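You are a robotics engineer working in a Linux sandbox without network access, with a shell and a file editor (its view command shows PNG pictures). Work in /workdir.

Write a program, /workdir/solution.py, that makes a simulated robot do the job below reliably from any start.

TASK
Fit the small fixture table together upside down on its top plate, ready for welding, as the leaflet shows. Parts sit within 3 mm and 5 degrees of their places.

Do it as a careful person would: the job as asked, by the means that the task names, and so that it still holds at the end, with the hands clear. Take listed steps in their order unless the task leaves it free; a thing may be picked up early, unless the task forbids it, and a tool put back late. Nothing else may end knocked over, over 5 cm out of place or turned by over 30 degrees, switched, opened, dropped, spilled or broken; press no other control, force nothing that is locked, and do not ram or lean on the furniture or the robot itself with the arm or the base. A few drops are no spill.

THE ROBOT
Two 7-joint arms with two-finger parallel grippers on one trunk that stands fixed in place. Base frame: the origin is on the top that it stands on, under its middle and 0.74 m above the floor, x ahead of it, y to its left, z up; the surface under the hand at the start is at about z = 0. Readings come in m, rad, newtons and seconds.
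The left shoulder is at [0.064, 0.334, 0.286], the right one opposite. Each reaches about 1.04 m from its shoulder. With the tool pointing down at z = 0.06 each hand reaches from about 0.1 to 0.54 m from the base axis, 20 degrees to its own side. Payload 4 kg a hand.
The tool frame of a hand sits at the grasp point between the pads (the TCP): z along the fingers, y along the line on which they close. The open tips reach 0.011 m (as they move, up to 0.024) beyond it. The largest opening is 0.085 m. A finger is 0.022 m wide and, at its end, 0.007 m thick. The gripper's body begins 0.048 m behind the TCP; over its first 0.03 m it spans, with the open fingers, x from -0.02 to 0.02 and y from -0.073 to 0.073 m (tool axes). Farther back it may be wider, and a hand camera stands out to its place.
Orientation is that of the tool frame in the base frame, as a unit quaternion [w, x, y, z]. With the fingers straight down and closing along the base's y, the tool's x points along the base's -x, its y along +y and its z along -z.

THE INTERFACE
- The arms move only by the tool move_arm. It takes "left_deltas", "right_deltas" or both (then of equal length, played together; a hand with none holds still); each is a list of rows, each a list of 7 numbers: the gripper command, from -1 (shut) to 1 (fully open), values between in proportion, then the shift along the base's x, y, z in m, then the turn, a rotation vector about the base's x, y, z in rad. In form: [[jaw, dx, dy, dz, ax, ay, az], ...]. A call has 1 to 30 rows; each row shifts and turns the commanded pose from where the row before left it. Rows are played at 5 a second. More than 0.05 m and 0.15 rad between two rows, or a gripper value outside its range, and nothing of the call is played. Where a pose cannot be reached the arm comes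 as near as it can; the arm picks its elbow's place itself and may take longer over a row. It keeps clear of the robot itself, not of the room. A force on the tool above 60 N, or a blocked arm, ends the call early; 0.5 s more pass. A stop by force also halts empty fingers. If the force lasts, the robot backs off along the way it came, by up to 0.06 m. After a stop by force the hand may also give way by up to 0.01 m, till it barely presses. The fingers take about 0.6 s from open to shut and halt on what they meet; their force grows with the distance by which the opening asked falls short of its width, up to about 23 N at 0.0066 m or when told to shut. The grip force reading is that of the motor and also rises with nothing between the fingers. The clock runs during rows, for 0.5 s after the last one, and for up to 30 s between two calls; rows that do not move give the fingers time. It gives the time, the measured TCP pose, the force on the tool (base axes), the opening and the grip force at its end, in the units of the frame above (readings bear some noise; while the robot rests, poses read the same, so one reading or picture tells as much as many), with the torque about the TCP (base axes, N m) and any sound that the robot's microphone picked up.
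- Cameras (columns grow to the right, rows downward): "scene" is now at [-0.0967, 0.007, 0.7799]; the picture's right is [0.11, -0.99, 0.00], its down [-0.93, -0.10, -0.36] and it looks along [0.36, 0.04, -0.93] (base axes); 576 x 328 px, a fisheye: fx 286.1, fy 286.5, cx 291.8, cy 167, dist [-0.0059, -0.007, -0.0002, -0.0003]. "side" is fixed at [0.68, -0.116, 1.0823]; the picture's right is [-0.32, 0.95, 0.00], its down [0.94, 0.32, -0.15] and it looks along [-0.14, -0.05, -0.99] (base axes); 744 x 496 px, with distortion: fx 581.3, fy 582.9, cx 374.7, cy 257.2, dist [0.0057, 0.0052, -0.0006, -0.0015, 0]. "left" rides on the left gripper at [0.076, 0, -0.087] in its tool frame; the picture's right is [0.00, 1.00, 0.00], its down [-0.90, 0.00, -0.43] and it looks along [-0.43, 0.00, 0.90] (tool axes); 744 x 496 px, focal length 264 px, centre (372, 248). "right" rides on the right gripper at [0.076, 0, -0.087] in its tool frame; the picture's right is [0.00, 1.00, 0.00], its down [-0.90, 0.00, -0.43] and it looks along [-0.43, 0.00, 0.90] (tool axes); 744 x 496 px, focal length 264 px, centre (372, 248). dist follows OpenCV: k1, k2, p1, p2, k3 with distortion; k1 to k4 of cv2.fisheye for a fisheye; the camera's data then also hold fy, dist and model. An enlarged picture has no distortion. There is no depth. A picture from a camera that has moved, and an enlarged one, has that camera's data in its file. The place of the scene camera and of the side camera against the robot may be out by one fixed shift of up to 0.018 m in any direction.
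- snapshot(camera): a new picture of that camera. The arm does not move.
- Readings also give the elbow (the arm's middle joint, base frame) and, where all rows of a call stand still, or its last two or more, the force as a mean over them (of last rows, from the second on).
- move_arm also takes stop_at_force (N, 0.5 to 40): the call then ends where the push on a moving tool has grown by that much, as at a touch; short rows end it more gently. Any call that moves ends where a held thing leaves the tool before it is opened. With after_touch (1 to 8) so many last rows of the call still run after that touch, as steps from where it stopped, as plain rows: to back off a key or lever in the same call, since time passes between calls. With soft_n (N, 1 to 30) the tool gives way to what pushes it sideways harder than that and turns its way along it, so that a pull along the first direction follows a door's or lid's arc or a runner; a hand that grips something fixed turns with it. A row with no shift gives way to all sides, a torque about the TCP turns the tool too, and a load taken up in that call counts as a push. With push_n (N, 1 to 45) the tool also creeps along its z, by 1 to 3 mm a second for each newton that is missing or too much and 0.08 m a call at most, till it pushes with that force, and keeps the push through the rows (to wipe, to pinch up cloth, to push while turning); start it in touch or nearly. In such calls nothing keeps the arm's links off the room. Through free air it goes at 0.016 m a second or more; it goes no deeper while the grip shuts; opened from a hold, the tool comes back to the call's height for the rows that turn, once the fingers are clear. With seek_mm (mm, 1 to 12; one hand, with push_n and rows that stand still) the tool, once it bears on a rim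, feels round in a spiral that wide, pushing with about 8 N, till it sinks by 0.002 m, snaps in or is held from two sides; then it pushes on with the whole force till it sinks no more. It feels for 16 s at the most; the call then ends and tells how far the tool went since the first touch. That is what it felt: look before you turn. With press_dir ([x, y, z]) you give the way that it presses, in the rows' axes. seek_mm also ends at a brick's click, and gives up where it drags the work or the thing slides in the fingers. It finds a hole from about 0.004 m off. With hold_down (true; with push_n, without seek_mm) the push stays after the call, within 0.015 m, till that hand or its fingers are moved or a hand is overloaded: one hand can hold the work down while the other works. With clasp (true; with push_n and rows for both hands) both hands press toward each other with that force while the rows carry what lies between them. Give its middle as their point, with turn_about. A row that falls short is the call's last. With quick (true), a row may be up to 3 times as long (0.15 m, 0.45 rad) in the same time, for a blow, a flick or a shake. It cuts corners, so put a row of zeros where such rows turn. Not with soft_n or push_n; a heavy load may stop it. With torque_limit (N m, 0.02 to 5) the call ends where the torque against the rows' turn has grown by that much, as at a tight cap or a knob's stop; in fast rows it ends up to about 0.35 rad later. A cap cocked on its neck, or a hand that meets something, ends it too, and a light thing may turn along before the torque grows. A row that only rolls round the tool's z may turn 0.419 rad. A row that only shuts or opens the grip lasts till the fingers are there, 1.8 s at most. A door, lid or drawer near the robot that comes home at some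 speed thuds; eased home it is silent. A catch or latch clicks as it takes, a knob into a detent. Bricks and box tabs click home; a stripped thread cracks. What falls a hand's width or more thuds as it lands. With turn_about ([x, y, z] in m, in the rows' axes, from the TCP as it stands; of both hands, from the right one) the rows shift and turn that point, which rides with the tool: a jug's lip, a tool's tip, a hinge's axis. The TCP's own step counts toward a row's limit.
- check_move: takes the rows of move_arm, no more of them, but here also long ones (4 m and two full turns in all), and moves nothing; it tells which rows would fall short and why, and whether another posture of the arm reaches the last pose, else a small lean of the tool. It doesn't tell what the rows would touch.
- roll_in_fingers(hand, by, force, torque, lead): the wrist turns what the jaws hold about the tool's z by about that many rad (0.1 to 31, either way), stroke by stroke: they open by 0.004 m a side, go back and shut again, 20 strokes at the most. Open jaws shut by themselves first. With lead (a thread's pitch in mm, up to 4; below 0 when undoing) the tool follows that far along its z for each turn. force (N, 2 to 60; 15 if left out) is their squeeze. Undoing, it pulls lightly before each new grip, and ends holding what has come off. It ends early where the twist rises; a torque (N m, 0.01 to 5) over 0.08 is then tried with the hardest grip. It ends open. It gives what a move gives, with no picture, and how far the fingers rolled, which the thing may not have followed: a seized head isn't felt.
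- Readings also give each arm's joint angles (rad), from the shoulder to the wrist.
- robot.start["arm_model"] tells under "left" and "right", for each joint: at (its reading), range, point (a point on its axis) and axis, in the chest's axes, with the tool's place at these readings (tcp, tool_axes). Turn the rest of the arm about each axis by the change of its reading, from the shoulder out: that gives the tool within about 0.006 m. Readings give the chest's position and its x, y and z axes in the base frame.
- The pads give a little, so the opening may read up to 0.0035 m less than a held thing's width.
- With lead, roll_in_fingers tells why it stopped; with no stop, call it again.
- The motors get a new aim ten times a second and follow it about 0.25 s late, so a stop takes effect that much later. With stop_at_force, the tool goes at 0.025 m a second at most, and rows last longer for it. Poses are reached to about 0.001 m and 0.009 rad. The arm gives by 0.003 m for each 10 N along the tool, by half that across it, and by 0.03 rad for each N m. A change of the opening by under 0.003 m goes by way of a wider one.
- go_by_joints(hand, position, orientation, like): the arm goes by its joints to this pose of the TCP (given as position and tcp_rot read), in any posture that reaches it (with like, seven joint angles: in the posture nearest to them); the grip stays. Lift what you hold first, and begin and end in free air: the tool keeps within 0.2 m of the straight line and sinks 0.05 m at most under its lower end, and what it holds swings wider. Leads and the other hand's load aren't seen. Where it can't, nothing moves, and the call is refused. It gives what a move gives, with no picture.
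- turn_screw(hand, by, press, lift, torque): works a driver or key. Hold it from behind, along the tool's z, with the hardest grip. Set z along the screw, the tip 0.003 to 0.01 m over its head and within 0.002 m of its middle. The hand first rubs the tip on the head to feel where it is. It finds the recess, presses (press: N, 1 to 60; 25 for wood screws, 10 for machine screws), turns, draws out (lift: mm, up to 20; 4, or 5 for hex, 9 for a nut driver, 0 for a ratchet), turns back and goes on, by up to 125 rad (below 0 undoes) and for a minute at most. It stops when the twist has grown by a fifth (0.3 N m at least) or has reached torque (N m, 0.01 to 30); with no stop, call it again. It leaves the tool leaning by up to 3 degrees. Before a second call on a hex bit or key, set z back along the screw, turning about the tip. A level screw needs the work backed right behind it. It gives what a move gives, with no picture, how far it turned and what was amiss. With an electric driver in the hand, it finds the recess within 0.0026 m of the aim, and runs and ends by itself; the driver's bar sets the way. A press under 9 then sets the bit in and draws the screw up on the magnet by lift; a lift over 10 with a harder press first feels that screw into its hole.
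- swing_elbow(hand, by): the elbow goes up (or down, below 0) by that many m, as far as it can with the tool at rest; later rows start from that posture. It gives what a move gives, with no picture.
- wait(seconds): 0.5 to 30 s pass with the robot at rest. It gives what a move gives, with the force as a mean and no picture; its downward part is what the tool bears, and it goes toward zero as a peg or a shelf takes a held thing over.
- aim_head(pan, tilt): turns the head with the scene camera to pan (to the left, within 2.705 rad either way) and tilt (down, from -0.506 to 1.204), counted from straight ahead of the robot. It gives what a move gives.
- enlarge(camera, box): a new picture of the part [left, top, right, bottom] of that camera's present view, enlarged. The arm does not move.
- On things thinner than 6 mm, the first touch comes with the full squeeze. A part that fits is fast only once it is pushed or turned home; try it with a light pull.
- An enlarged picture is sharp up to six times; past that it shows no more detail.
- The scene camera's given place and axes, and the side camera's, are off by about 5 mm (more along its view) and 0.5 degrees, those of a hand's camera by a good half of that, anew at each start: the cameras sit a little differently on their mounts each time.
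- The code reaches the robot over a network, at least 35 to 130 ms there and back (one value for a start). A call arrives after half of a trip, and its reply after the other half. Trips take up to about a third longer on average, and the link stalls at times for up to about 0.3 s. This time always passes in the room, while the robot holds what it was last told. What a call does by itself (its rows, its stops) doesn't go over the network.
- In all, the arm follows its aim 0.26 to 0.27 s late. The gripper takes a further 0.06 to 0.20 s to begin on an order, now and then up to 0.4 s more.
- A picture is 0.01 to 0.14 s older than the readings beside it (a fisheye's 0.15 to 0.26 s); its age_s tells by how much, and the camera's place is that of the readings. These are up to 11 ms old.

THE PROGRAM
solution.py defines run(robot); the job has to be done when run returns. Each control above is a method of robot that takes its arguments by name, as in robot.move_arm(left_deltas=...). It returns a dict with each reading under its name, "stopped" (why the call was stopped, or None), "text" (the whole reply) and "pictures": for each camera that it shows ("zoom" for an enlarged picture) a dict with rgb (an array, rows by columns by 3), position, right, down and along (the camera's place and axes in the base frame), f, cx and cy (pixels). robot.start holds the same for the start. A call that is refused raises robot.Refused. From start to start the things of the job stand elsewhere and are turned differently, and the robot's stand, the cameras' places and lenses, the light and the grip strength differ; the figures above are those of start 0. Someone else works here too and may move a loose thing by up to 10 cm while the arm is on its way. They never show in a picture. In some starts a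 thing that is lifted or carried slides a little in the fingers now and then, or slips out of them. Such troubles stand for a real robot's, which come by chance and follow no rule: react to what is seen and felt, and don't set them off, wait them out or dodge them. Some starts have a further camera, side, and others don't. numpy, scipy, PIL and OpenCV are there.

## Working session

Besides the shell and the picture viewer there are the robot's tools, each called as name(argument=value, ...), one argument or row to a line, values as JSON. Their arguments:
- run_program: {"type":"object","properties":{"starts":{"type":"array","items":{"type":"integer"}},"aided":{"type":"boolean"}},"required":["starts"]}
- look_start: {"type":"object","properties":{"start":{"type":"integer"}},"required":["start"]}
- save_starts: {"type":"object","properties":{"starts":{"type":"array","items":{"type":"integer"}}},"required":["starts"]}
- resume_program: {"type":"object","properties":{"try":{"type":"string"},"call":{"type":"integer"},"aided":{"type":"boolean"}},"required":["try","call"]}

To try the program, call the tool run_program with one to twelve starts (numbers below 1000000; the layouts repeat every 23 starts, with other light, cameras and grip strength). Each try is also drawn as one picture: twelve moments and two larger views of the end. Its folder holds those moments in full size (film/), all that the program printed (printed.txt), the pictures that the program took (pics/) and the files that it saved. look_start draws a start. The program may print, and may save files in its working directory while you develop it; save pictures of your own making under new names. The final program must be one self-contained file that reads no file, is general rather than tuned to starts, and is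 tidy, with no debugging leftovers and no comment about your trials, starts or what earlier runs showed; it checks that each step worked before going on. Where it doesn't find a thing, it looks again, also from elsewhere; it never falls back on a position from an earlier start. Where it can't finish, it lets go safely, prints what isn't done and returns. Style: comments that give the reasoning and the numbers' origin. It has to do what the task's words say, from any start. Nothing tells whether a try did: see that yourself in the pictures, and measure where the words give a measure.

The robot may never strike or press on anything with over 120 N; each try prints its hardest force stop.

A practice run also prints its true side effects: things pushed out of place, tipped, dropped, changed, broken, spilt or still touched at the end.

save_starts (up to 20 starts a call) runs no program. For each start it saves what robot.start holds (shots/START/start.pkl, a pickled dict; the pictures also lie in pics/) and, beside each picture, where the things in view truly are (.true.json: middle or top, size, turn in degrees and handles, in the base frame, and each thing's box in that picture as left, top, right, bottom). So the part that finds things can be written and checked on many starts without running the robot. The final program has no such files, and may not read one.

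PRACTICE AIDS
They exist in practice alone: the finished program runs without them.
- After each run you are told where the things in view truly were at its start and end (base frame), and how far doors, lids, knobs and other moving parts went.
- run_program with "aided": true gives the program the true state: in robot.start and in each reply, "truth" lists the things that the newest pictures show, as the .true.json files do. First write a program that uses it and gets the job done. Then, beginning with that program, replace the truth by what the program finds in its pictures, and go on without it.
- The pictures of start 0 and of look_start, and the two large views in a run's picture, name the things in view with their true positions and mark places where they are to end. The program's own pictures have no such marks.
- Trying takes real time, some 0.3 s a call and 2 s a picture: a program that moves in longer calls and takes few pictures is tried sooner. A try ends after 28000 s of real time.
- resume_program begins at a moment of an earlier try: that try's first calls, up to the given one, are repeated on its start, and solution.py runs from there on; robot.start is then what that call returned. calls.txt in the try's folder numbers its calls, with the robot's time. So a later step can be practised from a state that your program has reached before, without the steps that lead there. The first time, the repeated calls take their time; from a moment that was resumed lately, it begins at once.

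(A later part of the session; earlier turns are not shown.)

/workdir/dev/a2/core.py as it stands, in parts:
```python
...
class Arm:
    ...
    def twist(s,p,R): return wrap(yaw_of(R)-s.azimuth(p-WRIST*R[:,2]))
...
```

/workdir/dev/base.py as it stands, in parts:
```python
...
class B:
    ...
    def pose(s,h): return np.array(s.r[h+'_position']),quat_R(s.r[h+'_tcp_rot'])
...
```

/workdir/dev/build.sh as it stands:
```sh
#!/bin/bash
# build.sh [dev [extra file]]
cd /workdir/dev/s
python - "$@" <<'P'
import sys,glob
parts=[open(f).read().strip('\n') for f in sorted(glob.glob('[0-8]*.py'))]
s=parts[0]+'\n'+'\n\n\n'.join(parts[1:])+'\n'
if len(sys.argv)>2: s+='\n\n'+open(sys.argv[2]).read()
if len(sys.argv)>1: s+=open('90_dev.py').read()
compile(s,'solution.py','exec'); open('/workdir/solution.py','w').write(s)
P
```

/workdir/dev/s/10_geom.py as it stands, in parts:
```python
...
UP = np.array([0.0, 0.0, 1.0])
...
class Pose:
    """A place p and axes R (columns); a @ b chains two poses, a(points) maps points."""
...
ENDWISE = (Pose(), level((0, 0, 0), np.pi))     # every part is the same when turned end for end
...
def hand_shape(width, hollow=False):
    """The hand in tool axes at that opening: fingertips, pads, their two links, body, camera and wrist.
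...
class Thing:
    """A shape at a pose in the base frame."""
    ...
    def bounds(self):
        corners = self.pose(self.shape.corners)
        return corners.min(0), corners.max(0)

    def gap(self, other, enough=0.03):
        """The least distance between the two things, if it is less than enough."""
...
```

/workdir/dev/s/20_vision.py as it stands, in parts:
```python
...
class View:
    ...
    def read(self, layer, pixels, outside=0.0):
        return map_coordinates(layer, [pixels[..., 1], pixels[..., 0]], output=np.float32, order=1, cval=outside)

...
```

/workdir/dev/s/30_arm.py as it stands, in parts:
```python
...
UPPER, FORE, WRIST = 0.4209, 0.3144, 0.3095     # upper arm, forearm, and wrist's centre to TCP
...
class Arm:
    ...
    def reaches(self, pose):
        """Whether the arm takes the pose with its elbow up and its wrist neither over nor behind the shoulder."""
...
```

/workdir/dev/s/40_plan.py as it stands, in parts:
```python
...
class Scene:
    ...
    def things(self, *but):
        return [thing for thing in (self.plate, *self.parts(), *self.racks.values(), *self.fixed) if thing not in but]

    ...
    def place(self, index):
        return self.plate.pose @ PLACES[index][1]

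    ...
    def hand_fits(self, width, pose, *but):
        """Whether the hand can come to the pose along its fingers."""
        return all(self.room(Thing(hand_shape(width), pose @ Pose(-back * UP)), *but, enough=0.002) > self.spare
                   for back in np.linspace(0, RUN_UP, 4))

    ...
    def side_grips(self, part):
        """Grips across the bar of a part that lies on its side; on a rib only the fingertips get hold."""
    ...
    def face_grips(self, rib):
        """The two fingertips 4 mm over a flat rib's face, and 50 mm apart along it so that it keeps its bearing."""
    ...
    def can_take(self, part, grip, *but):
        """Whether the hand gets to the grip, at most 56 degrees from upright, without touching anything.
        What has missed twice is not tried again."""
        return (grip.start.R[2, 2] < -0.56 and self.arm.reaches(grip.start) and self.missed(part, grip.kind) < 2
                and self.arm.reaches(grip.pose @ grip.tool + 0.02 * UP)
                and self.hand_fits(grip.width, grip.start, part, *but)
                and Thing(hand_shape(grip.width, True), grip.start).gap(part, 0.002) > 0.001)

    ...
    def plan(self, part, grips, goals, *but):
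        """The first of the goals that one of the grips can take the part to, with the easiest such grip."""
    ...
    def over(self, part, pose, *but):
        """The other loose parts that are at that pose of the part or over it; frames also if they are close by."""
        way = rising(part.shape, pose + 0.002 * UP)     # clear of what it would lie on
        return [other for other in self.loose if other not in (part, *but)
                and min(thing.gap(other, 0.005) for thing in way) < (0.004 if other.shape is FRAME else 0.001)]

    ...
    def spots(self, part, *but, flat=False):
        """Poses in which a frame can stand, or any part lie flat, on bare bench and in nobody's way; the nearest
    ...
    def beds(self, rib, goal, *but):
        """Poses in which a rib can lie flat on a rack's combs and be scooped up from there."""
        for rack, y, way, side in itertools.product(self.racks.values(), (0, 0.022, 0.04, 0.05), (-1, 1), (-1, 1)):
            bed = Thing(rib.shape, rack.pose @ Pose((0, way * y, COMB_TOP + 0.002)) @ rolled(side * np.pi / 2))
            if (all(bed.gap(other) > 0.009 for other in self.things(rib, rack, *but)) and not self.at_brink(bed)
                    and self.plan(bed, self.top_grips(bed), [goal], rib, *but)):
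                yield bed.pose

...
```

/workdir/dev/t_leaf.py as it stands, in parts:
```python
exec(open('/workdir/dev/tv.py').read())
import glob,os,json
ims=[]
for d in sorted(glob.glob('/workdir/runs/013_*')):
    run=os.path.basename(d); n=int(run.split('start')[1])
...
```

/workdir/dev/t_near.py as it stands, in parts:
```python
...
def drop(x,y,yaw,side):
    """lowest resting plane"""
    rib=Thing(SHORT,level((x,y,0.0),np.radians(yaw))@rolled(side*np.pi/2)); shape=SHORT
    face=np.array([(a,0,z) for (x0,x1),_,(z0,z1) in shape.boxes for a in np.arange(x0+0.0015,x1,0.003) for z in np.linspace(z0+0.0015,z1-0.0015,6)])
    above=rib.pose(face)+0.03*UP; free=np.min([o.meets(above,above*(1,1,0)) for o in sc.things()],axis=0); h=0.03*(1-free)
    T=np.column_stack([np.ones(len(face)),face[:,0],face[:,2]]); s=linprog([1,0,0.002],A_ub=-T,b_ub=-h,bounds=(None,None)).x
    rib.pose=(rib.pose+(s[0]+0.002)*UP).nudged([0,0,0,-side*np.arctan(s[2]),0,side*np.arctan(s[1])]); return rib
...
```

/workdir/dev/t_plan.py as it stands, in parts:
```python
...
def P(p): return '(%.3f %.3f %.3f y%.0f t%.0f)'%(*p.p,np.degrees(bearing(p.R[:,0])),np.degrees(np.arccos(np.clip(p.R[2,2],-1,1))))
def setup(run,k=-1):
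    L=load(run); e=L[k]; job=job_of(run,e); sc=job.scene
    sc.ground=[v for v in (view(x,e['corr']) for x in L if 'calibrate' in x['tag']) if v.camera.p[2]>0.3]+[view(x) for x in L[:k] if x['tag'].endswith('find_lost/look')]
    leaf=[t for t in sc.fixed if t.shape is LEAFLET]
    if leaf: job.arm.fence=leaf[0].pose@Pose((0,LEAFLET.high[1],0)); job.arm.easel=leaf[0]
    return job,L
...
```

```bash
cd /workdir; cat > /tmp/dbg.py <<'E'
src=open('/workdir/dev/t_near.py').read().split("for x,y,yaw in")[0]
exec(src)
rib=drop(0.085,0.16,90,-1); sc.loose.append(rib); goal=sc.place(idx)
print('beds',[P(b) for b in sc.beds(rib,goal)])
sp=list(itertools.islice(sc.spots(rib),10)); print('spots',[P(b) for b in sp])
for g in sc.side_grips(rib):
    if sc.can_take(rib,g): print('g',g.cost,g.width,np.round(g.start.R[:,2],2),np.round(g.start.R[:,0],2), round(sc.arm.twist(g.start),2))
print(sc.plan(rib,sc.side_grips(rib),sc.beds(rib,goal)))
print(sc.plan(rib,sc.side_grips(rib),sc.spots(rib)))
print([ (t.shape.name,P(t.pose)) for t in sc.things()])
E
OMP_NUM_THREADS=1 python /tmp/dbg.py; cat /tmp/tstd.py; sed -n 1,256p dev/s/10_geom.py | grep -n "POST\|COLUMN\|def hand_shape" -A3 | head -70
```

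```text
beds ['(0.750 0.176 0.020 y90 t90)', '(0.750 0.176 0.020 y90 t90)', '(0.772 0.176 0.020 y90 t90)', '(0.728 0.176 0.020 y90 t90)', '(0.790 0.176 0.020 y90 t90)', '(0.800 0.176 0.020 y90 t90)', '(0.149 0.136 0.020 y90 t90)', '(0.149 0.136 0.020 y90 t90)', '(0.171 0.136 0.020 y90 t90)', '(0.127 0.136 0.020 y90 t90)', '(0.109 0.136 0.020 y90 t90)', '(0.099 0.136 0.020 y90 t90)']
spots []
g 1.7999999999999998 0.044 [ 0.    0.3  -0.96] [0.   0.96 0.3 ] 3.06
g 2.8 0.044 [-0.1   0.3  -0.95] [0.03 0.96 0.29] 2.93
g 3.8 0.044 [-0.19  0.3  -0.94] [0.06 0.96 0.29] 2.8
g 3.0 0.041 [ 0.    0.3  -0.96] [0.   0.96 0.3 ] 3.06
g 4.0 0.041 [-0.1   0.3  -0.95] [0.03 0.96 0.29] 2.93
g 5.0 0.041 [-0.19  0.3  -0.94] [0.06 0.96 0.29] 2.8
g 3.8 0.044 [-0.19  0.3  -0.94] [-0.06 -0.96 -0.29] -0.34
g 2.8 0.044 [-0.1   0.3  -0.95] [-0.03 -0.96 -0.29] -0.22
g 1.7999999999999998 0.044 [ 0.    0.3  -0.96] [-0.   -0.96 -0.3 ] -0.09
g 5.0 0.041 [-0.19  0.3  -0.94] [-0.06 -0.96 -0.29] -0.34
g 4.0 0.041 [-0.1   0.3  -0.95] [-0.03 -0.96 -0.29] -0.22
g 3.0 0.041 [ 0.    0.3  -0.96] [-0.   -0.96 -0.3 ] -0.09
None
None
[('plate', '(0.450 0.136 0.003 y0 t0)'), ('leg frame', '(0.552 0.327 0.058 y0 t0)'), ('leg frame', '(0.239 0.303 0.058 y13 t0)'), ('short rib', '(0.085 0.160 0.020 y90 t90)'), ('long rib', '(0.450 0.079 0.021 y0 t0)'), ('long rib', '(0.449 0.192 0.021 y0 t0)'), ('long rib', '(0.450 0.044 0.021 y0 t0)'), ('long rib', '(0.449 0.228 0.021 y0 t0)'), ('short rib', '(0.348 0.136 0.021 y90 t0)'), ('short rib', '(0.551 0.136 0.021 y90 t0)'), ('short rib', '(0.313 0.135 0.021 y90 t0)'), ('rack', '(0.750 0.176 0.000 y90 t0)'), ('rack', '(0.149 0.136 0.000 y90 t0)'), ('column', '(0.060 -0.330 0.000 y0 t0)'), ('column', '(0.060 0.330 0.000 y0 t0)'), ('post', '(0.000 0.000 0.000 y0 t0)'), ('leaflet',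 '(0.564 -0.142 0.000 y-174 t0)')]
exec(open('/workdir/dev/t_plan.py').read().split("if __name__")[0])
for run in ('036_start0','036_start7','036_start3','036_start22'):
    L=load(run); k=min(i for i,e in enumerate(L) if 'inspect' in e['tag'])
    job,L=setup(run,k); sc=job.scene; out=[]
    for n in range(14):
        idx=min(set(range(11))-set(sc.fitted))
        if idx>=10: break
        pl=sc.next_plan(idx); part=pl.part; fit_=np.linalg.norm(pl.goal.p-sc.place(idx).p)<0.001
        out.append('%.1f%s'%(pl.grip.cost,'' if fit_ else 'a')); sc.forget(part); part.pose=pl.goal
        if fit_: sc.fitted[idx]=part
        else: sc.loose.append(part)
    print(run,*out)
136:POST_AT = 0.07425               # a frame's two posts, from its middle
137-HOLES = list(itertools.product((-0.075, -0.025, 0.025, 0.075), (-0.025, 0.025)))    # in the plate, from its middle
138-LONG = rib_shape('long rib', 0.296, 0.060, SHORT_AT, True)
139-SHORT = rib_shape('short rib', 0.206, 0.026, LONG_AT, False)
--
141:              + [(x - 0.015, x + 0.015, -0.015, 0.015, -0.0575, 0.0275) for x in (-POST_AT, POST_AT)])
142-
143-
144-def row_shape(rib):
--
182:def hand_shape(width, hollow=False):
183-    """The hand in tool axes at that opening: fingertips, pads, their two links, body, camera and wrist.
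184-
185-    A finger is 7 mm thick at its end, and twice that from 9 mm farther back. Unless hollow, the room
--
209:COLUMN = Shape('column', 'white', [(-0.047, 0.047, -0.047, 0.047, 0, 0.33)])    # under a shoulder
210:POST = Shape('post', 'black', [(-0.018, 0.018, -0.018, 0.018, 0, 0.7)])         # under the head
211-
212-
213-class Thing:
```

```bash
cd /workdir; cat > /tmp/dbg.py <<'E'
src=open('/workdir/dev/t_near.py').read().split("for x,y,yaw in")[0]
exec(src)
print(len(sc.ground))
rib=drop(0.085,0.16,90,-1); sc.loose.append(rib); goal=sc.place(idx); arm=sc.arm
beds=list(sc.beds(rib,goal))[6:8]
for g in sc.side_grips(rib):
    if sc.can_take(rib,g) and g.cost<2:
        for b in beds:
            for end in ENDWISE:
                put=b@end@g.tool
                print(P(b),np.round(put.R[:,2],2),[arm.reaches(x) for x in (put, put + 0.04 * UP, put @ Pose(-0.04 * UP))],sc.hand_fits(g.width,put,rib),[(t.shape.name,round(Thing(hand_shape(g.width),put).gap(t,0.03),4)) for t in sc.things(rib) if Thing(hand_shape(g.width),put).gap(t,0.03)<0.004],sc.over(rib,b))
print(sc.over(rib,rib.pose+0.02*UP))
E
OMP_NUM_THREADS=1 python /tmp/dbg.py; sed -n 175,256p dev/s/10_geom.py
```

```text
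0
(0.149 0.136 0.020 y90 t90) [-0.    0.3   0.96] [False, False, False] False [] []
(0.149 0.136 0.020 y90 t90) [ 0.   -0.3  -0.96] [False, False, False] True [] []
(0.149 0.136 0.020 y90 t90) [-0.    0.3   0.96] [False, False, False] False [] []
(0.149 0.136 0.020 y90 t90) [ 0.   -0.3  -0.96] [False, False, False] True [] []
(0.149 0.136 0.020 y90 t90) [ 0.   -0.3  -0.96] [False, False, False] False [('leg frame', np.float64(0.0))] []
(0.149 0.136 0.020 y90 t90) [-0.    0.3   0.96] [False, False, False] False [] []
(0.149 0.136 0.020 y90 t90) [ 0.   -0.3  -0.96] [False, False, False] False [('leg frame', np.float64(0.0))] []
(0.149 0.136 0.020 y90 t90) [-0.    0.3   0.96] [False, False, False] False [] []
[]

def tip_length(width):
    """How far the fingertips reach beyond the TCP: 24 mm shut, 11 mm open, along an arc."""
    return 0.024 - 0.013 * (width / 0.085) ** 2


@functools.cache
def hand_shape(width, hollow=False):
    """The hand in tool axes at that opening: fingertips, pads, their two links, body, camera and wrist.

    A finger is 7 mm thick at its end, and twice that from 9 mm farther back. Unless hollow, the room
    between the fingers counts as filled: nothing but the part to be gripped may get there.
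    """
    half, body, tip = width / 2, 0.066 + 0.007 * width / 0.085, tip_length(width)
    finger = [(0.011, half + 0.007, tip - 0.005, tip), (0.011, half + 0.011, tip - 0.009, tip - 0.005),
              (0.011, half + 0.014, -0.012, tip - 0.009), (0.014, half + 0.016, -0.03, -0.012),
              (0.018, min(body, half + 0.04), -0.048, -0.03)]
    return Shape('hand', 'black',
                 [(-x, x, *across, a, b) for x, y, a, b in finger
                  for across in ([(-y, -half), (half, y)] if hollow else [(-y, y)])]
                 + [(-0.02, 0.02, -body, body, -0.078, -0.048), (0.02, 0.11, -0.03, 0.03, -0.12, -0.07),
                    (-0.045, 0.045, -0.045, 0.045, -0.36, -0.078)])


COMB_TOP = 0.018
SLOTS = 0.045 * np.array([-1.5, -0.5, 0.5, 1.5])
PLATE = plate_shape()
RACK = {LONG: rack_shape(0.0885), SHORT: rack_shape(0.074)}
ROW = {LONG: row_shape(LONG), SHORT: row_shape(SHORT)}
# The leaflet is an A3 sheet that leans on an easel: points round its rim, and a stack of boxes round both.
CORNERS = np.array([(-0.21, -0.095, 0), (0.21, -0.095, 0), (0.21, 0.04, 0.265), (-0.21, 0.04, 0.265)])
SHEET = np.linspace(CORNERS, np.roll(CORNERS, -1, 0), 16, endpoint=False, axis=1).reshape(-1, 3)
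LEAFLET = Shape('leaflet', 'steel', [(-0.21, 0.21, -0.097 + 0.51 * z, 0.097 - 0.15 * z, z, z + 0.0166)
                                     for z in 0.0166 * np.arange(16)])
COLUMN = Shape('column', 'white', [(-0.047, 0.047, -0.047, 0.047, 0, 0.33)])    # under a shoulder
POST = Shape('post', 'black', [(-0.018, 0.018, -0.018, 0.018, 0, 0.7)])         # under the head


class Thing:
    """A shape at a pose in the base frame."""

    def __init__(self, shape, pose):
        self.shape, self.pose = shape, pose

    def points(self):
        return self.pose(self.shape.skin)

    def bounds(self):
        corners = self.pose(self.shape.corners)
        return corners.min(0), corners.max(0)

    def gap(self, other, enough=0.03):
        """The least distance between the two things, if it is less than enough."""
        for a, b in ((self, other), (other, self)):
            into, low, high = a.pose.inverse() @ b.pose, a.shape.low - enough, a.shape.high + enough
            corners = into(b.shape.corners)
            if (corners.min(0) > high).any() or (corners.max(0) < low).any():
                break
            points = into(b.shape.skin)
            enough = a.shape.distance(points[((points > low) & (points < high)).all(1)]).min(initial=enough)
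        return enough

    def holds(self, points, depth=0.0):
        """Which of the points lie that deep inside this thing."""
        points, boxes = self.pose.inverse()(points)[:, None], self.shape.boxes
        return ((boxes[..., 0] + depth <= points) & (points <= boxes[..., 1] - depth)).all(2).any(1)

    def meets(self, starts, ends):
        """For each straight way, the share of it that lies before this thing; 1 if it passes clear."""
        into = self.pose.inverse()
        start = into(starts)
        ray = into(ends) - start
        ray[np.abs(ray) < 1e-9] = 1e-9
        cross = (self.shape.boxes - start[:, None, :, None]) / ray[:, None, :, None]
        enter, leave = cross.min(3).max(2), cross.max(3).min(2)
        return np.where((enter < leave) & (leave > 0), enter, 1).min(1, initial=1)


def in_line(a, b, within):
    """Whether two long things at these poses would take up the same ground."""
    along, across = b.R[:, 0] @ (a.p - b.p), np.cross(b.R[:, 0], a.p - b.p)[2]
    return abs(along) < 0.1 and abs(across) < within and abs(a.R[:, 0] @ b.R[:, 0]) > 0.95
```

```bash
cd /workdir; ls runs | grep -E "start(11|34|57)$"; python - <<'E'
p='/workdir/dev/t_near.py'; s=open(p).read()
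s=s.replace("idx=min(","import glob\nsc.ground=setup(sorted(glob.glob('/workdir/runs/*_start34'))[-1].split('/')[-1])[0].scene.ground\nidx=min(",1)
open(p,'w').write(s)
E
time OMP_NUM_THREADS=1 python dev/t_near.py
```

```text
012_start11
013_start11
018_start11
020_start11
022_start34
026_start34
027_start34
029_start34
032_start34
033_start11
036_start11
040_start57
041_start57
042_start57
043_start57
044_start57
045_start57
046_start57
(0.115 0.135 0.020 y90 t90) top->+1 reach 32 take 32 top 7.0 w30 tip40
(0.115 0.135 0.020 y90 t90) top->-1 reach 32 take 32 side 1.2 w44 tip0
(0.100 0.135 0.020 y90 t90) top->+1 reach 28 take 24 top 7.0 w30 tip40
(0.100 0.135 0.020 y90 t90) top->-1 reach 28 take 24 side 1.2 w44 tip0
(0.085 0.135 0.020 y90 t90) top->+1 reach 28 take 24 side 1.2 w44 tip0
(0.085 0.135 0.020 y90 t90) top->-1 reach 28 take 24 side 1.2 w44 tip0
(0.070 0.135 0.020 y90 t90) top->+1 reach 20 take 20 side 1.2 w44 tip0
(0.070 0.135 0.020 y90 t90) top->-1 reach 20 take 20 side 1.2 w44 tip0
(0.055 0.135 0.014 y90 t57) top->+1 reach 28 take 6 side 1.6 w44 tip6
(0.055 0.135 0.014 y90 t124) top->-1 reach 28 take 2 side 3.2 w44 tip11
(0.035 0.135 0.002 y90 t90) top->+1 reach 4 take 0 None
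(0.035 0.135 0.002 y90 t90) top->-1 reach 4 take 0 None
(0.060 0.141 0.013 y58 t90) top->+1 reach 8 take 0 None
(0.060 0.141 0.013 y58 t89) top->-1 reach 8 take 0 None
(0.060 0.130 0.013 y115 t90) top->+1 reach 0 take 0 None
(0.060 0.130 0.013 y115 t90) top->-1 reach 0 take 0 None
(0.080 0.150 0.020 y75 t90) top->+1 reach 12 take 12 side 2.8 w44 tip6
(0.080 0.150 0.020 y75 t90) top->-1 reach 12 take 12 side 3.2 w44 tip11
(0.080 0.120 0.020 y105 t90) top->+1 reach 24 take 24 side 1.2 w44 tip0
(0.080 0.120 0.020 y105 t90) top->-1 reach 24 take 24 side 1.2 w44 tip0
(0.085 0.160 0.020 y90 t90) top->+1 reach 12 take 12 side 1.8 w44 tip0
(0.085 0.160 0.020 y90 t90) top->-1 reach 12 take 12 side 1.8 w44 tip0
real	0m15.410s
user	0m15.275s
sys	0m0.072s
```

```bash
cd /workdir; cat > /tmp/dbg.py <<'E'
src=open('/workdir/dev/t_near.py').read().split("for x,y,yaw in")[0]
exec(src)
import collections
arm=sc.arm
def why(pose):
    self=arm
    wrist = pose.p - WRIST * pose.R[:, 2]
    line = wrist - self.shoulder
    span, out = np.linalg.norm(line), np.hypot(line[0], line[1])
    past_post = self.shoulder + line * np.clip(-self.shoulder[:2] @ line[:2] / out ** 2, 0, 1)
    return 'span %.3f out %.3f dz %.3f post %.3f'%(span,out,line[2],np.hypot(*past_post[:2]))
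print(arm.shoulder)
for x,y,yaw in [(0.035,0.135,90),(0.06,0.141,58),(0.06,0.13,115)]:
    rib=drop(x,y,yaw,1); sc.loose.append(rib); print(P(rib.pose))
    for g in list(sc.side_grips(rib))+list(sc.face_grips(rib)):
        if g.width<0.043 or abs(arm.twist(g.start))>1.6: continue
        if g.kind=='side' and abs(g.pose.R[:,2]@rib.pose.R[:,2])<0.999: continue
        if g.kind=='face' and abs(g.tool.p[2]-0.002)>0.001 and 0: continue
        H=Thing(hand_shape(g.width),g.start)
        if g.kind=='face' and (g.cost*10)%6>0.01 and (g.cost*10)%6<5.99: continue
        print('  ',g.kind,np.round(g.start.R[:,2],2),arm.reaches(g.start),why(g.start),[(t.shape.name,round(float(H.gap(t,0.03)),4)) for t in sc.things(rib) if H.gap(t,0.03)<0.004], 'low %.4f'%H.bounds()[0][2], sc.can_take(rib,g))
    sc.loose.pop()
E
OMP_NUM_THREADS=1 python /tmp/dbg.py
```

```text
[0.06 0.33 0.29]
(0.035 0.135 0.002 y90 t90)
   side [ 0.    0.3  -0.96] False span 0.296 out 0.294 dz 0.035 post 0.052 [('rack', 0.0), ('post', 0.0)] low 0.0019 False
   side [ 0.    0.2  -0.98] False span 0.265 out 0.262 dz 0.042 post 0.078 [('rack', 0.0), ('post', 0.0)] low 0.0020 False
   side [ 0.   0.1 -1. ] False span 0.234 out 0.229 dz 0.046 post 0.108 [('rack', 0.0), ('post', 0.0)] low 0.0020 False
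   side [-0. -0. -1.] False span 0.202 out 0.196 dz 0.046 post 0.140 [('rack', 0.0)] low 0.0020 False
   side [-0.  -0.1 -1. ] False span 0.170 out 0.164 dz 0.046 post 0.172 [('rack', 0.0)] low 0.0020 False
   side [-0.   -0.2  -0.98] False span 0.138 out 0.131 dz 0.042 post 0.204 [('rack', 0.0)] low 0.0020 False
   side [-0.   -0.3  -0.96] False span 0.105 out 0.099 dz 0.035 post 0.236 [('rack', 0.0), ('column', 0.0)] low 0.0019 False
   face [ 0.48 -0.   -0.88] False span 0.260 out 0.259 dz 0.016 post 0.175 [] low 0.0080 False
   face [ 0.39 -0.   -0.92] False span 0.242 out 0.241 dz 0.030 post 0.157 [] low 0.0080 False
   face [ 0.3  -0.   -0.96] False span 0.227 out 0.224 dz 0.040 post 0.144 [] low 0.0080 False
   face [ 0.2  -0.   -0.98] False span 0.215 out 0.210 dz 0.047 post 0.136 [] low 0.0080 False
   face [ 0.1 -0.  -1. ] False span 0.206 out 0.200 dz 0.051 post 0.136 [] low 0.0080 False
   face [ 0.  0. -1.] False span 0.203 out 0.196 dz 0.051 post 0.140 [] low 0.0080 False
   face [-0.1  0.  -1. ] False span 0.202 out 0.195 dz 0.051 post 0.147 [] low 0.0080 False
   face [-0.48 -0.   -0.88] False span 0.232 out 0.232 dz 0.016 post 0.229 [] low 0.0080 False
   face [-0.39 -0.   -0.92] False span 0.219 out 0.217 dz 0.030 post 0.206 [] low 0.0080 False
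   face [-0.3  -0.   -0.96] False span 0.209 out 0.205 dz 0.040 post 0.183 [] low 0.0080 False
   face [-0.2  -0.   -0.98] False span 0.203 out 0.198 dz 0.047 post 0.163 [] low 0.0080 False
   face [-0.1 -0.  -1. ] False span 0.202 out 0.195 dz 0.051 post 0.147 [] low 0.0080 False
(0.060 0.141 0.013 y58 t90)
   side [ 0.21  0.33 -0.92] False span 0.311 out 0.309 dz 0.033 post 0.030 [('rack', 0.0034), ('post', 0.0)] low 0.0114 False
   side [ 0.16  0.25 -0.95] False span 0.283 out 0.279 dz 0.044 post 0.056 [('rack', 0.0035), ('post', 0.0)] low 0.0115 False
   side [ 0.11  0.17 -0.98] False span 0.255 out 0.250 dz 0.051 post 0.087 [('rack', 0.0035), ('post', 0.0)] low 0.0115 False
   side [ 0.06  0.09 -0.99] False span 0.227 out 0.220 dz 0.055 post 0.119 [('rack', 0.0035), ('post', 0.0025)] low 0.0115 False
   side [ 0.  0. -1.] False span 0.200 out 0.191 dz 0.058 post 0.151 [] low 0.0137 False
   side [-0.05 -0.08 -1.  ] False span 0.174 out 0.164 dz 0.058 post 0.184 [] low 0.0138 False
   side [-0.1  -0.16 -0.98] False span 0.150 out 0.140 dz 0.054 post 0.217 [] low 0.0138 False
   face [ 0.46 -0.18 -0.87] False span 0.199 out 0.197 dz 0.025 post 0.208 [] low 0.0153 False
   face [ 0.38 -0.12 -0.92] False span 0.198 out 0.194 dz 0.039 post 0.183 [] low 0.0153 False
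   face [-0.36  0.33 -0.87] True span 0.316 out 0.315 dz 0.025 post 0.172 [] low 0.0153 True
   face [-0.28  0.29 -0.92] True span 0.295 out 0.293 dz 0.039 post 0.153 [] low 0.0153 True
   face [-0.2   0.24 -0.95] True span 0.275 out 0.271 dz 0.049 post 0.134 [] low 0.0153 True
   face [-0.11  0.19 -0.97] False span 0.256 out 0.250 dz 0.056 post 0.121 [] low 0.0153 False
   face [-0.03  0.14 -0.99] False span 0.239 out 0.231 dz 0.060 post 0.116 [] low 0.0153 False
   face [ 0.06  0.09 -0.99] False span 0.229 out 0.220 dz 0.060 post 0.118 [] low 0.0153 False
   face [ 0.14  0.04 -0.99] False span 0.219 out 0.211 dz 0.060 post 0.124 [] low 0.0153 False
   face [ 0.22 -0.02 -0.97] False span 0.208 out 0.201 dz 0.056 post 0.140 [] low 0.0153 False
   face [ 0.3  -0.07 -0.95] False span 0.201 out 0.195 dz 0.049 post 0.160 [] low 0.0153 False
(0.060 0.130 0.013 y115 t90)
   side [-0.07  0.18 -0.98] False span 0.265 out 0.259 dz 0.055 post 0.113 [] low 0.0141 False
   side [-0.03  0.09 -1.  ] False span 0.236 out 0.228 dz 0.058 post 0.125 [] low 0.0141 False
   side [ 0.01 -0.   -1.  ] False span 0.206 out 0.198 dz 0.059 post 0.145 [] low 0.0140 False
   side [ 0.05 -0.09 -0.99] False span 0.178 out 0.169 dz 0.056 post 0.168 [] low 0.0118 False
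   side [ 0.09 -0.18 -0.98] False span 0.150 out 0.141 dz 0.052 post 0.194 [] low 0.0118 False
   side [ 0.13 -0.27 -0.95] False span 0.125 out 0.117 dz 0.044 post 0.222 [('rack', 0.004), ('column', 0.0005)] low 0.0117 False
   side [ 0.17 -0.36 -0.92] False span 0.104 out 0.098 dz 0.034 post 0.250 [('rack', 0.0039), ('column', 0.0)] low 0.0116 False
   face [ 0.48  0.12 -0.87] True span 0.278 out 0.276 dz 0.025 post 0.131 [] low 0.0157 True
   face [ 0.4   0.08 -0.91] False span 0.254 out 0.251 dz 0.038 post 0.127 [] low 0.0157 False
   face [ 0.32  0.03 -0.95] False span 0.231 out 0.226 dz 0.049 post 0.129 [] low 0.0157 False
   face [ 0.23 -0.01 -0.97] False span 0.209 out 0.202 dz 0.056 post 0.139 [] low 0.0157 False
   face [ 0.14 -0.05 -0.99] False span 0.190 out 0.180 dz 0.060 post 0.155 [] low 0.0157 False
   face [ 0.05 -0.09 -0.99] False span 0.179 out 0.168 dz 0.061 post 0.168 [] low 0.0156 False
   face [-0.04 -0.14 -0.99] False span 0.169 out 0.158 dz 0.060 post 0.183 [] low 0.0157 False
   face [-0.13 -0.18 -0.98] False span 0.159 out 0.149 dz 0.057 post 0.208 [] low 0.0157 False
   face [-0.22 -0.22 -0.95] False span 0.155 out 0.146 dz 0.050 post 0.233 [] low 0.0157 False
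   face [-0.39 -0.29 -0.88] False span 0.164 out 0.162 dz 0.027 post 0.286 [] low 0.0157 False
   face [-0.3  -0.25 -0.92] False span 0.156 out 0.151 dz 0.040 post 0.260 [] low 0.0157 False
   face [-0.22 -0.22 -0.95] False span 0.155 out 0.146 dz 0.050 post 0.233 [] low 0.0157 False
```

```bash
cd /workdir; OMP_NUM_THREADS=1 python /tmp/tstd.py; cp -r dev/s dev/s_old10; dev/build.sh; awk 'length>120' solution.py; grep -c "_log\|pickle" solution.py; wc -l solution.py; python -m pyflakes solution.py 2>&1 | head; cp solution.py dev/final_v2.py; diff dev/final_v1.py dev/final_v2.py
```

```text
036_start0 0.0 0.0 0.0 0.0 0.0 0.0 0.0 0.0 0.0 0.0
036_start7 0.0 0.0 0.0 0.0 0.0 0.0 0.0 0.0 0.0 0.0
036_start3 0.0a 0.0 0.0 0.5 2.2 0.1 1.1 0.5 0.5 0.0 0.0
036_start22 0.4a 0.0 0.0 0.5 2.1 0.2 0.5 0.9 0.4 0.0 0.0
0
1969 solution.py
python3.13: No module named pyflakes
985c985
<             width, bite = sizes[rank]       # the opening, and how far the tips reach past the upper face
---
>             width, bite = sizes[rank]       # the opening, and how far the tips' lower corners pass the upper face
988,989c988,989
<             tool = Pose((shift, side * (shape.high[1] - bite + tip_length(width)), MIDDLE[shape]),
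<                         turn((-side * np.pi / 2, 0, 0)) @ down(0, lean))
---
>             middle = Pose((shift, 0, MIDDLE[shape]), turn((-side * np.pi / 2, 0, 0)) @ down(0, lean))
>             tool = middle @ Pose((bite - shape.high[1] - 0.011 * abs(lean) - tip_length(width)) * UP)
1174,1175c1174,1177
<         # While the racks have no room for a bed it waits, but not where the work would box it in.
<         if not plan and any(part.gap(other) < 0.002 for other in (self.plate, *self.parts()) if other is not part):
---
>         # It goes by way of the bench if no one grip suits both its place and a bed. While the racks have
>         # no room for a bed it waits, but not where the work would box it in.
>         if not plan and (any(self.beds(part, goal, *but))
>                          or any(part.gap(other) < 0.002 for other in (self.plate, *self.parts()) if other is not part)):
1685c1687,1688
<             touched = arm.feel(start @ Pose(0.006 * UP), 4)
---
>             # Where there is room, leaning tips go on till their middles are as deep as upright ones would be.
>             touched = arm.feel(start @ Pose((0.006 + 0.011 * abs(grip.tool.R[0, 2])) * UP), 4)
```

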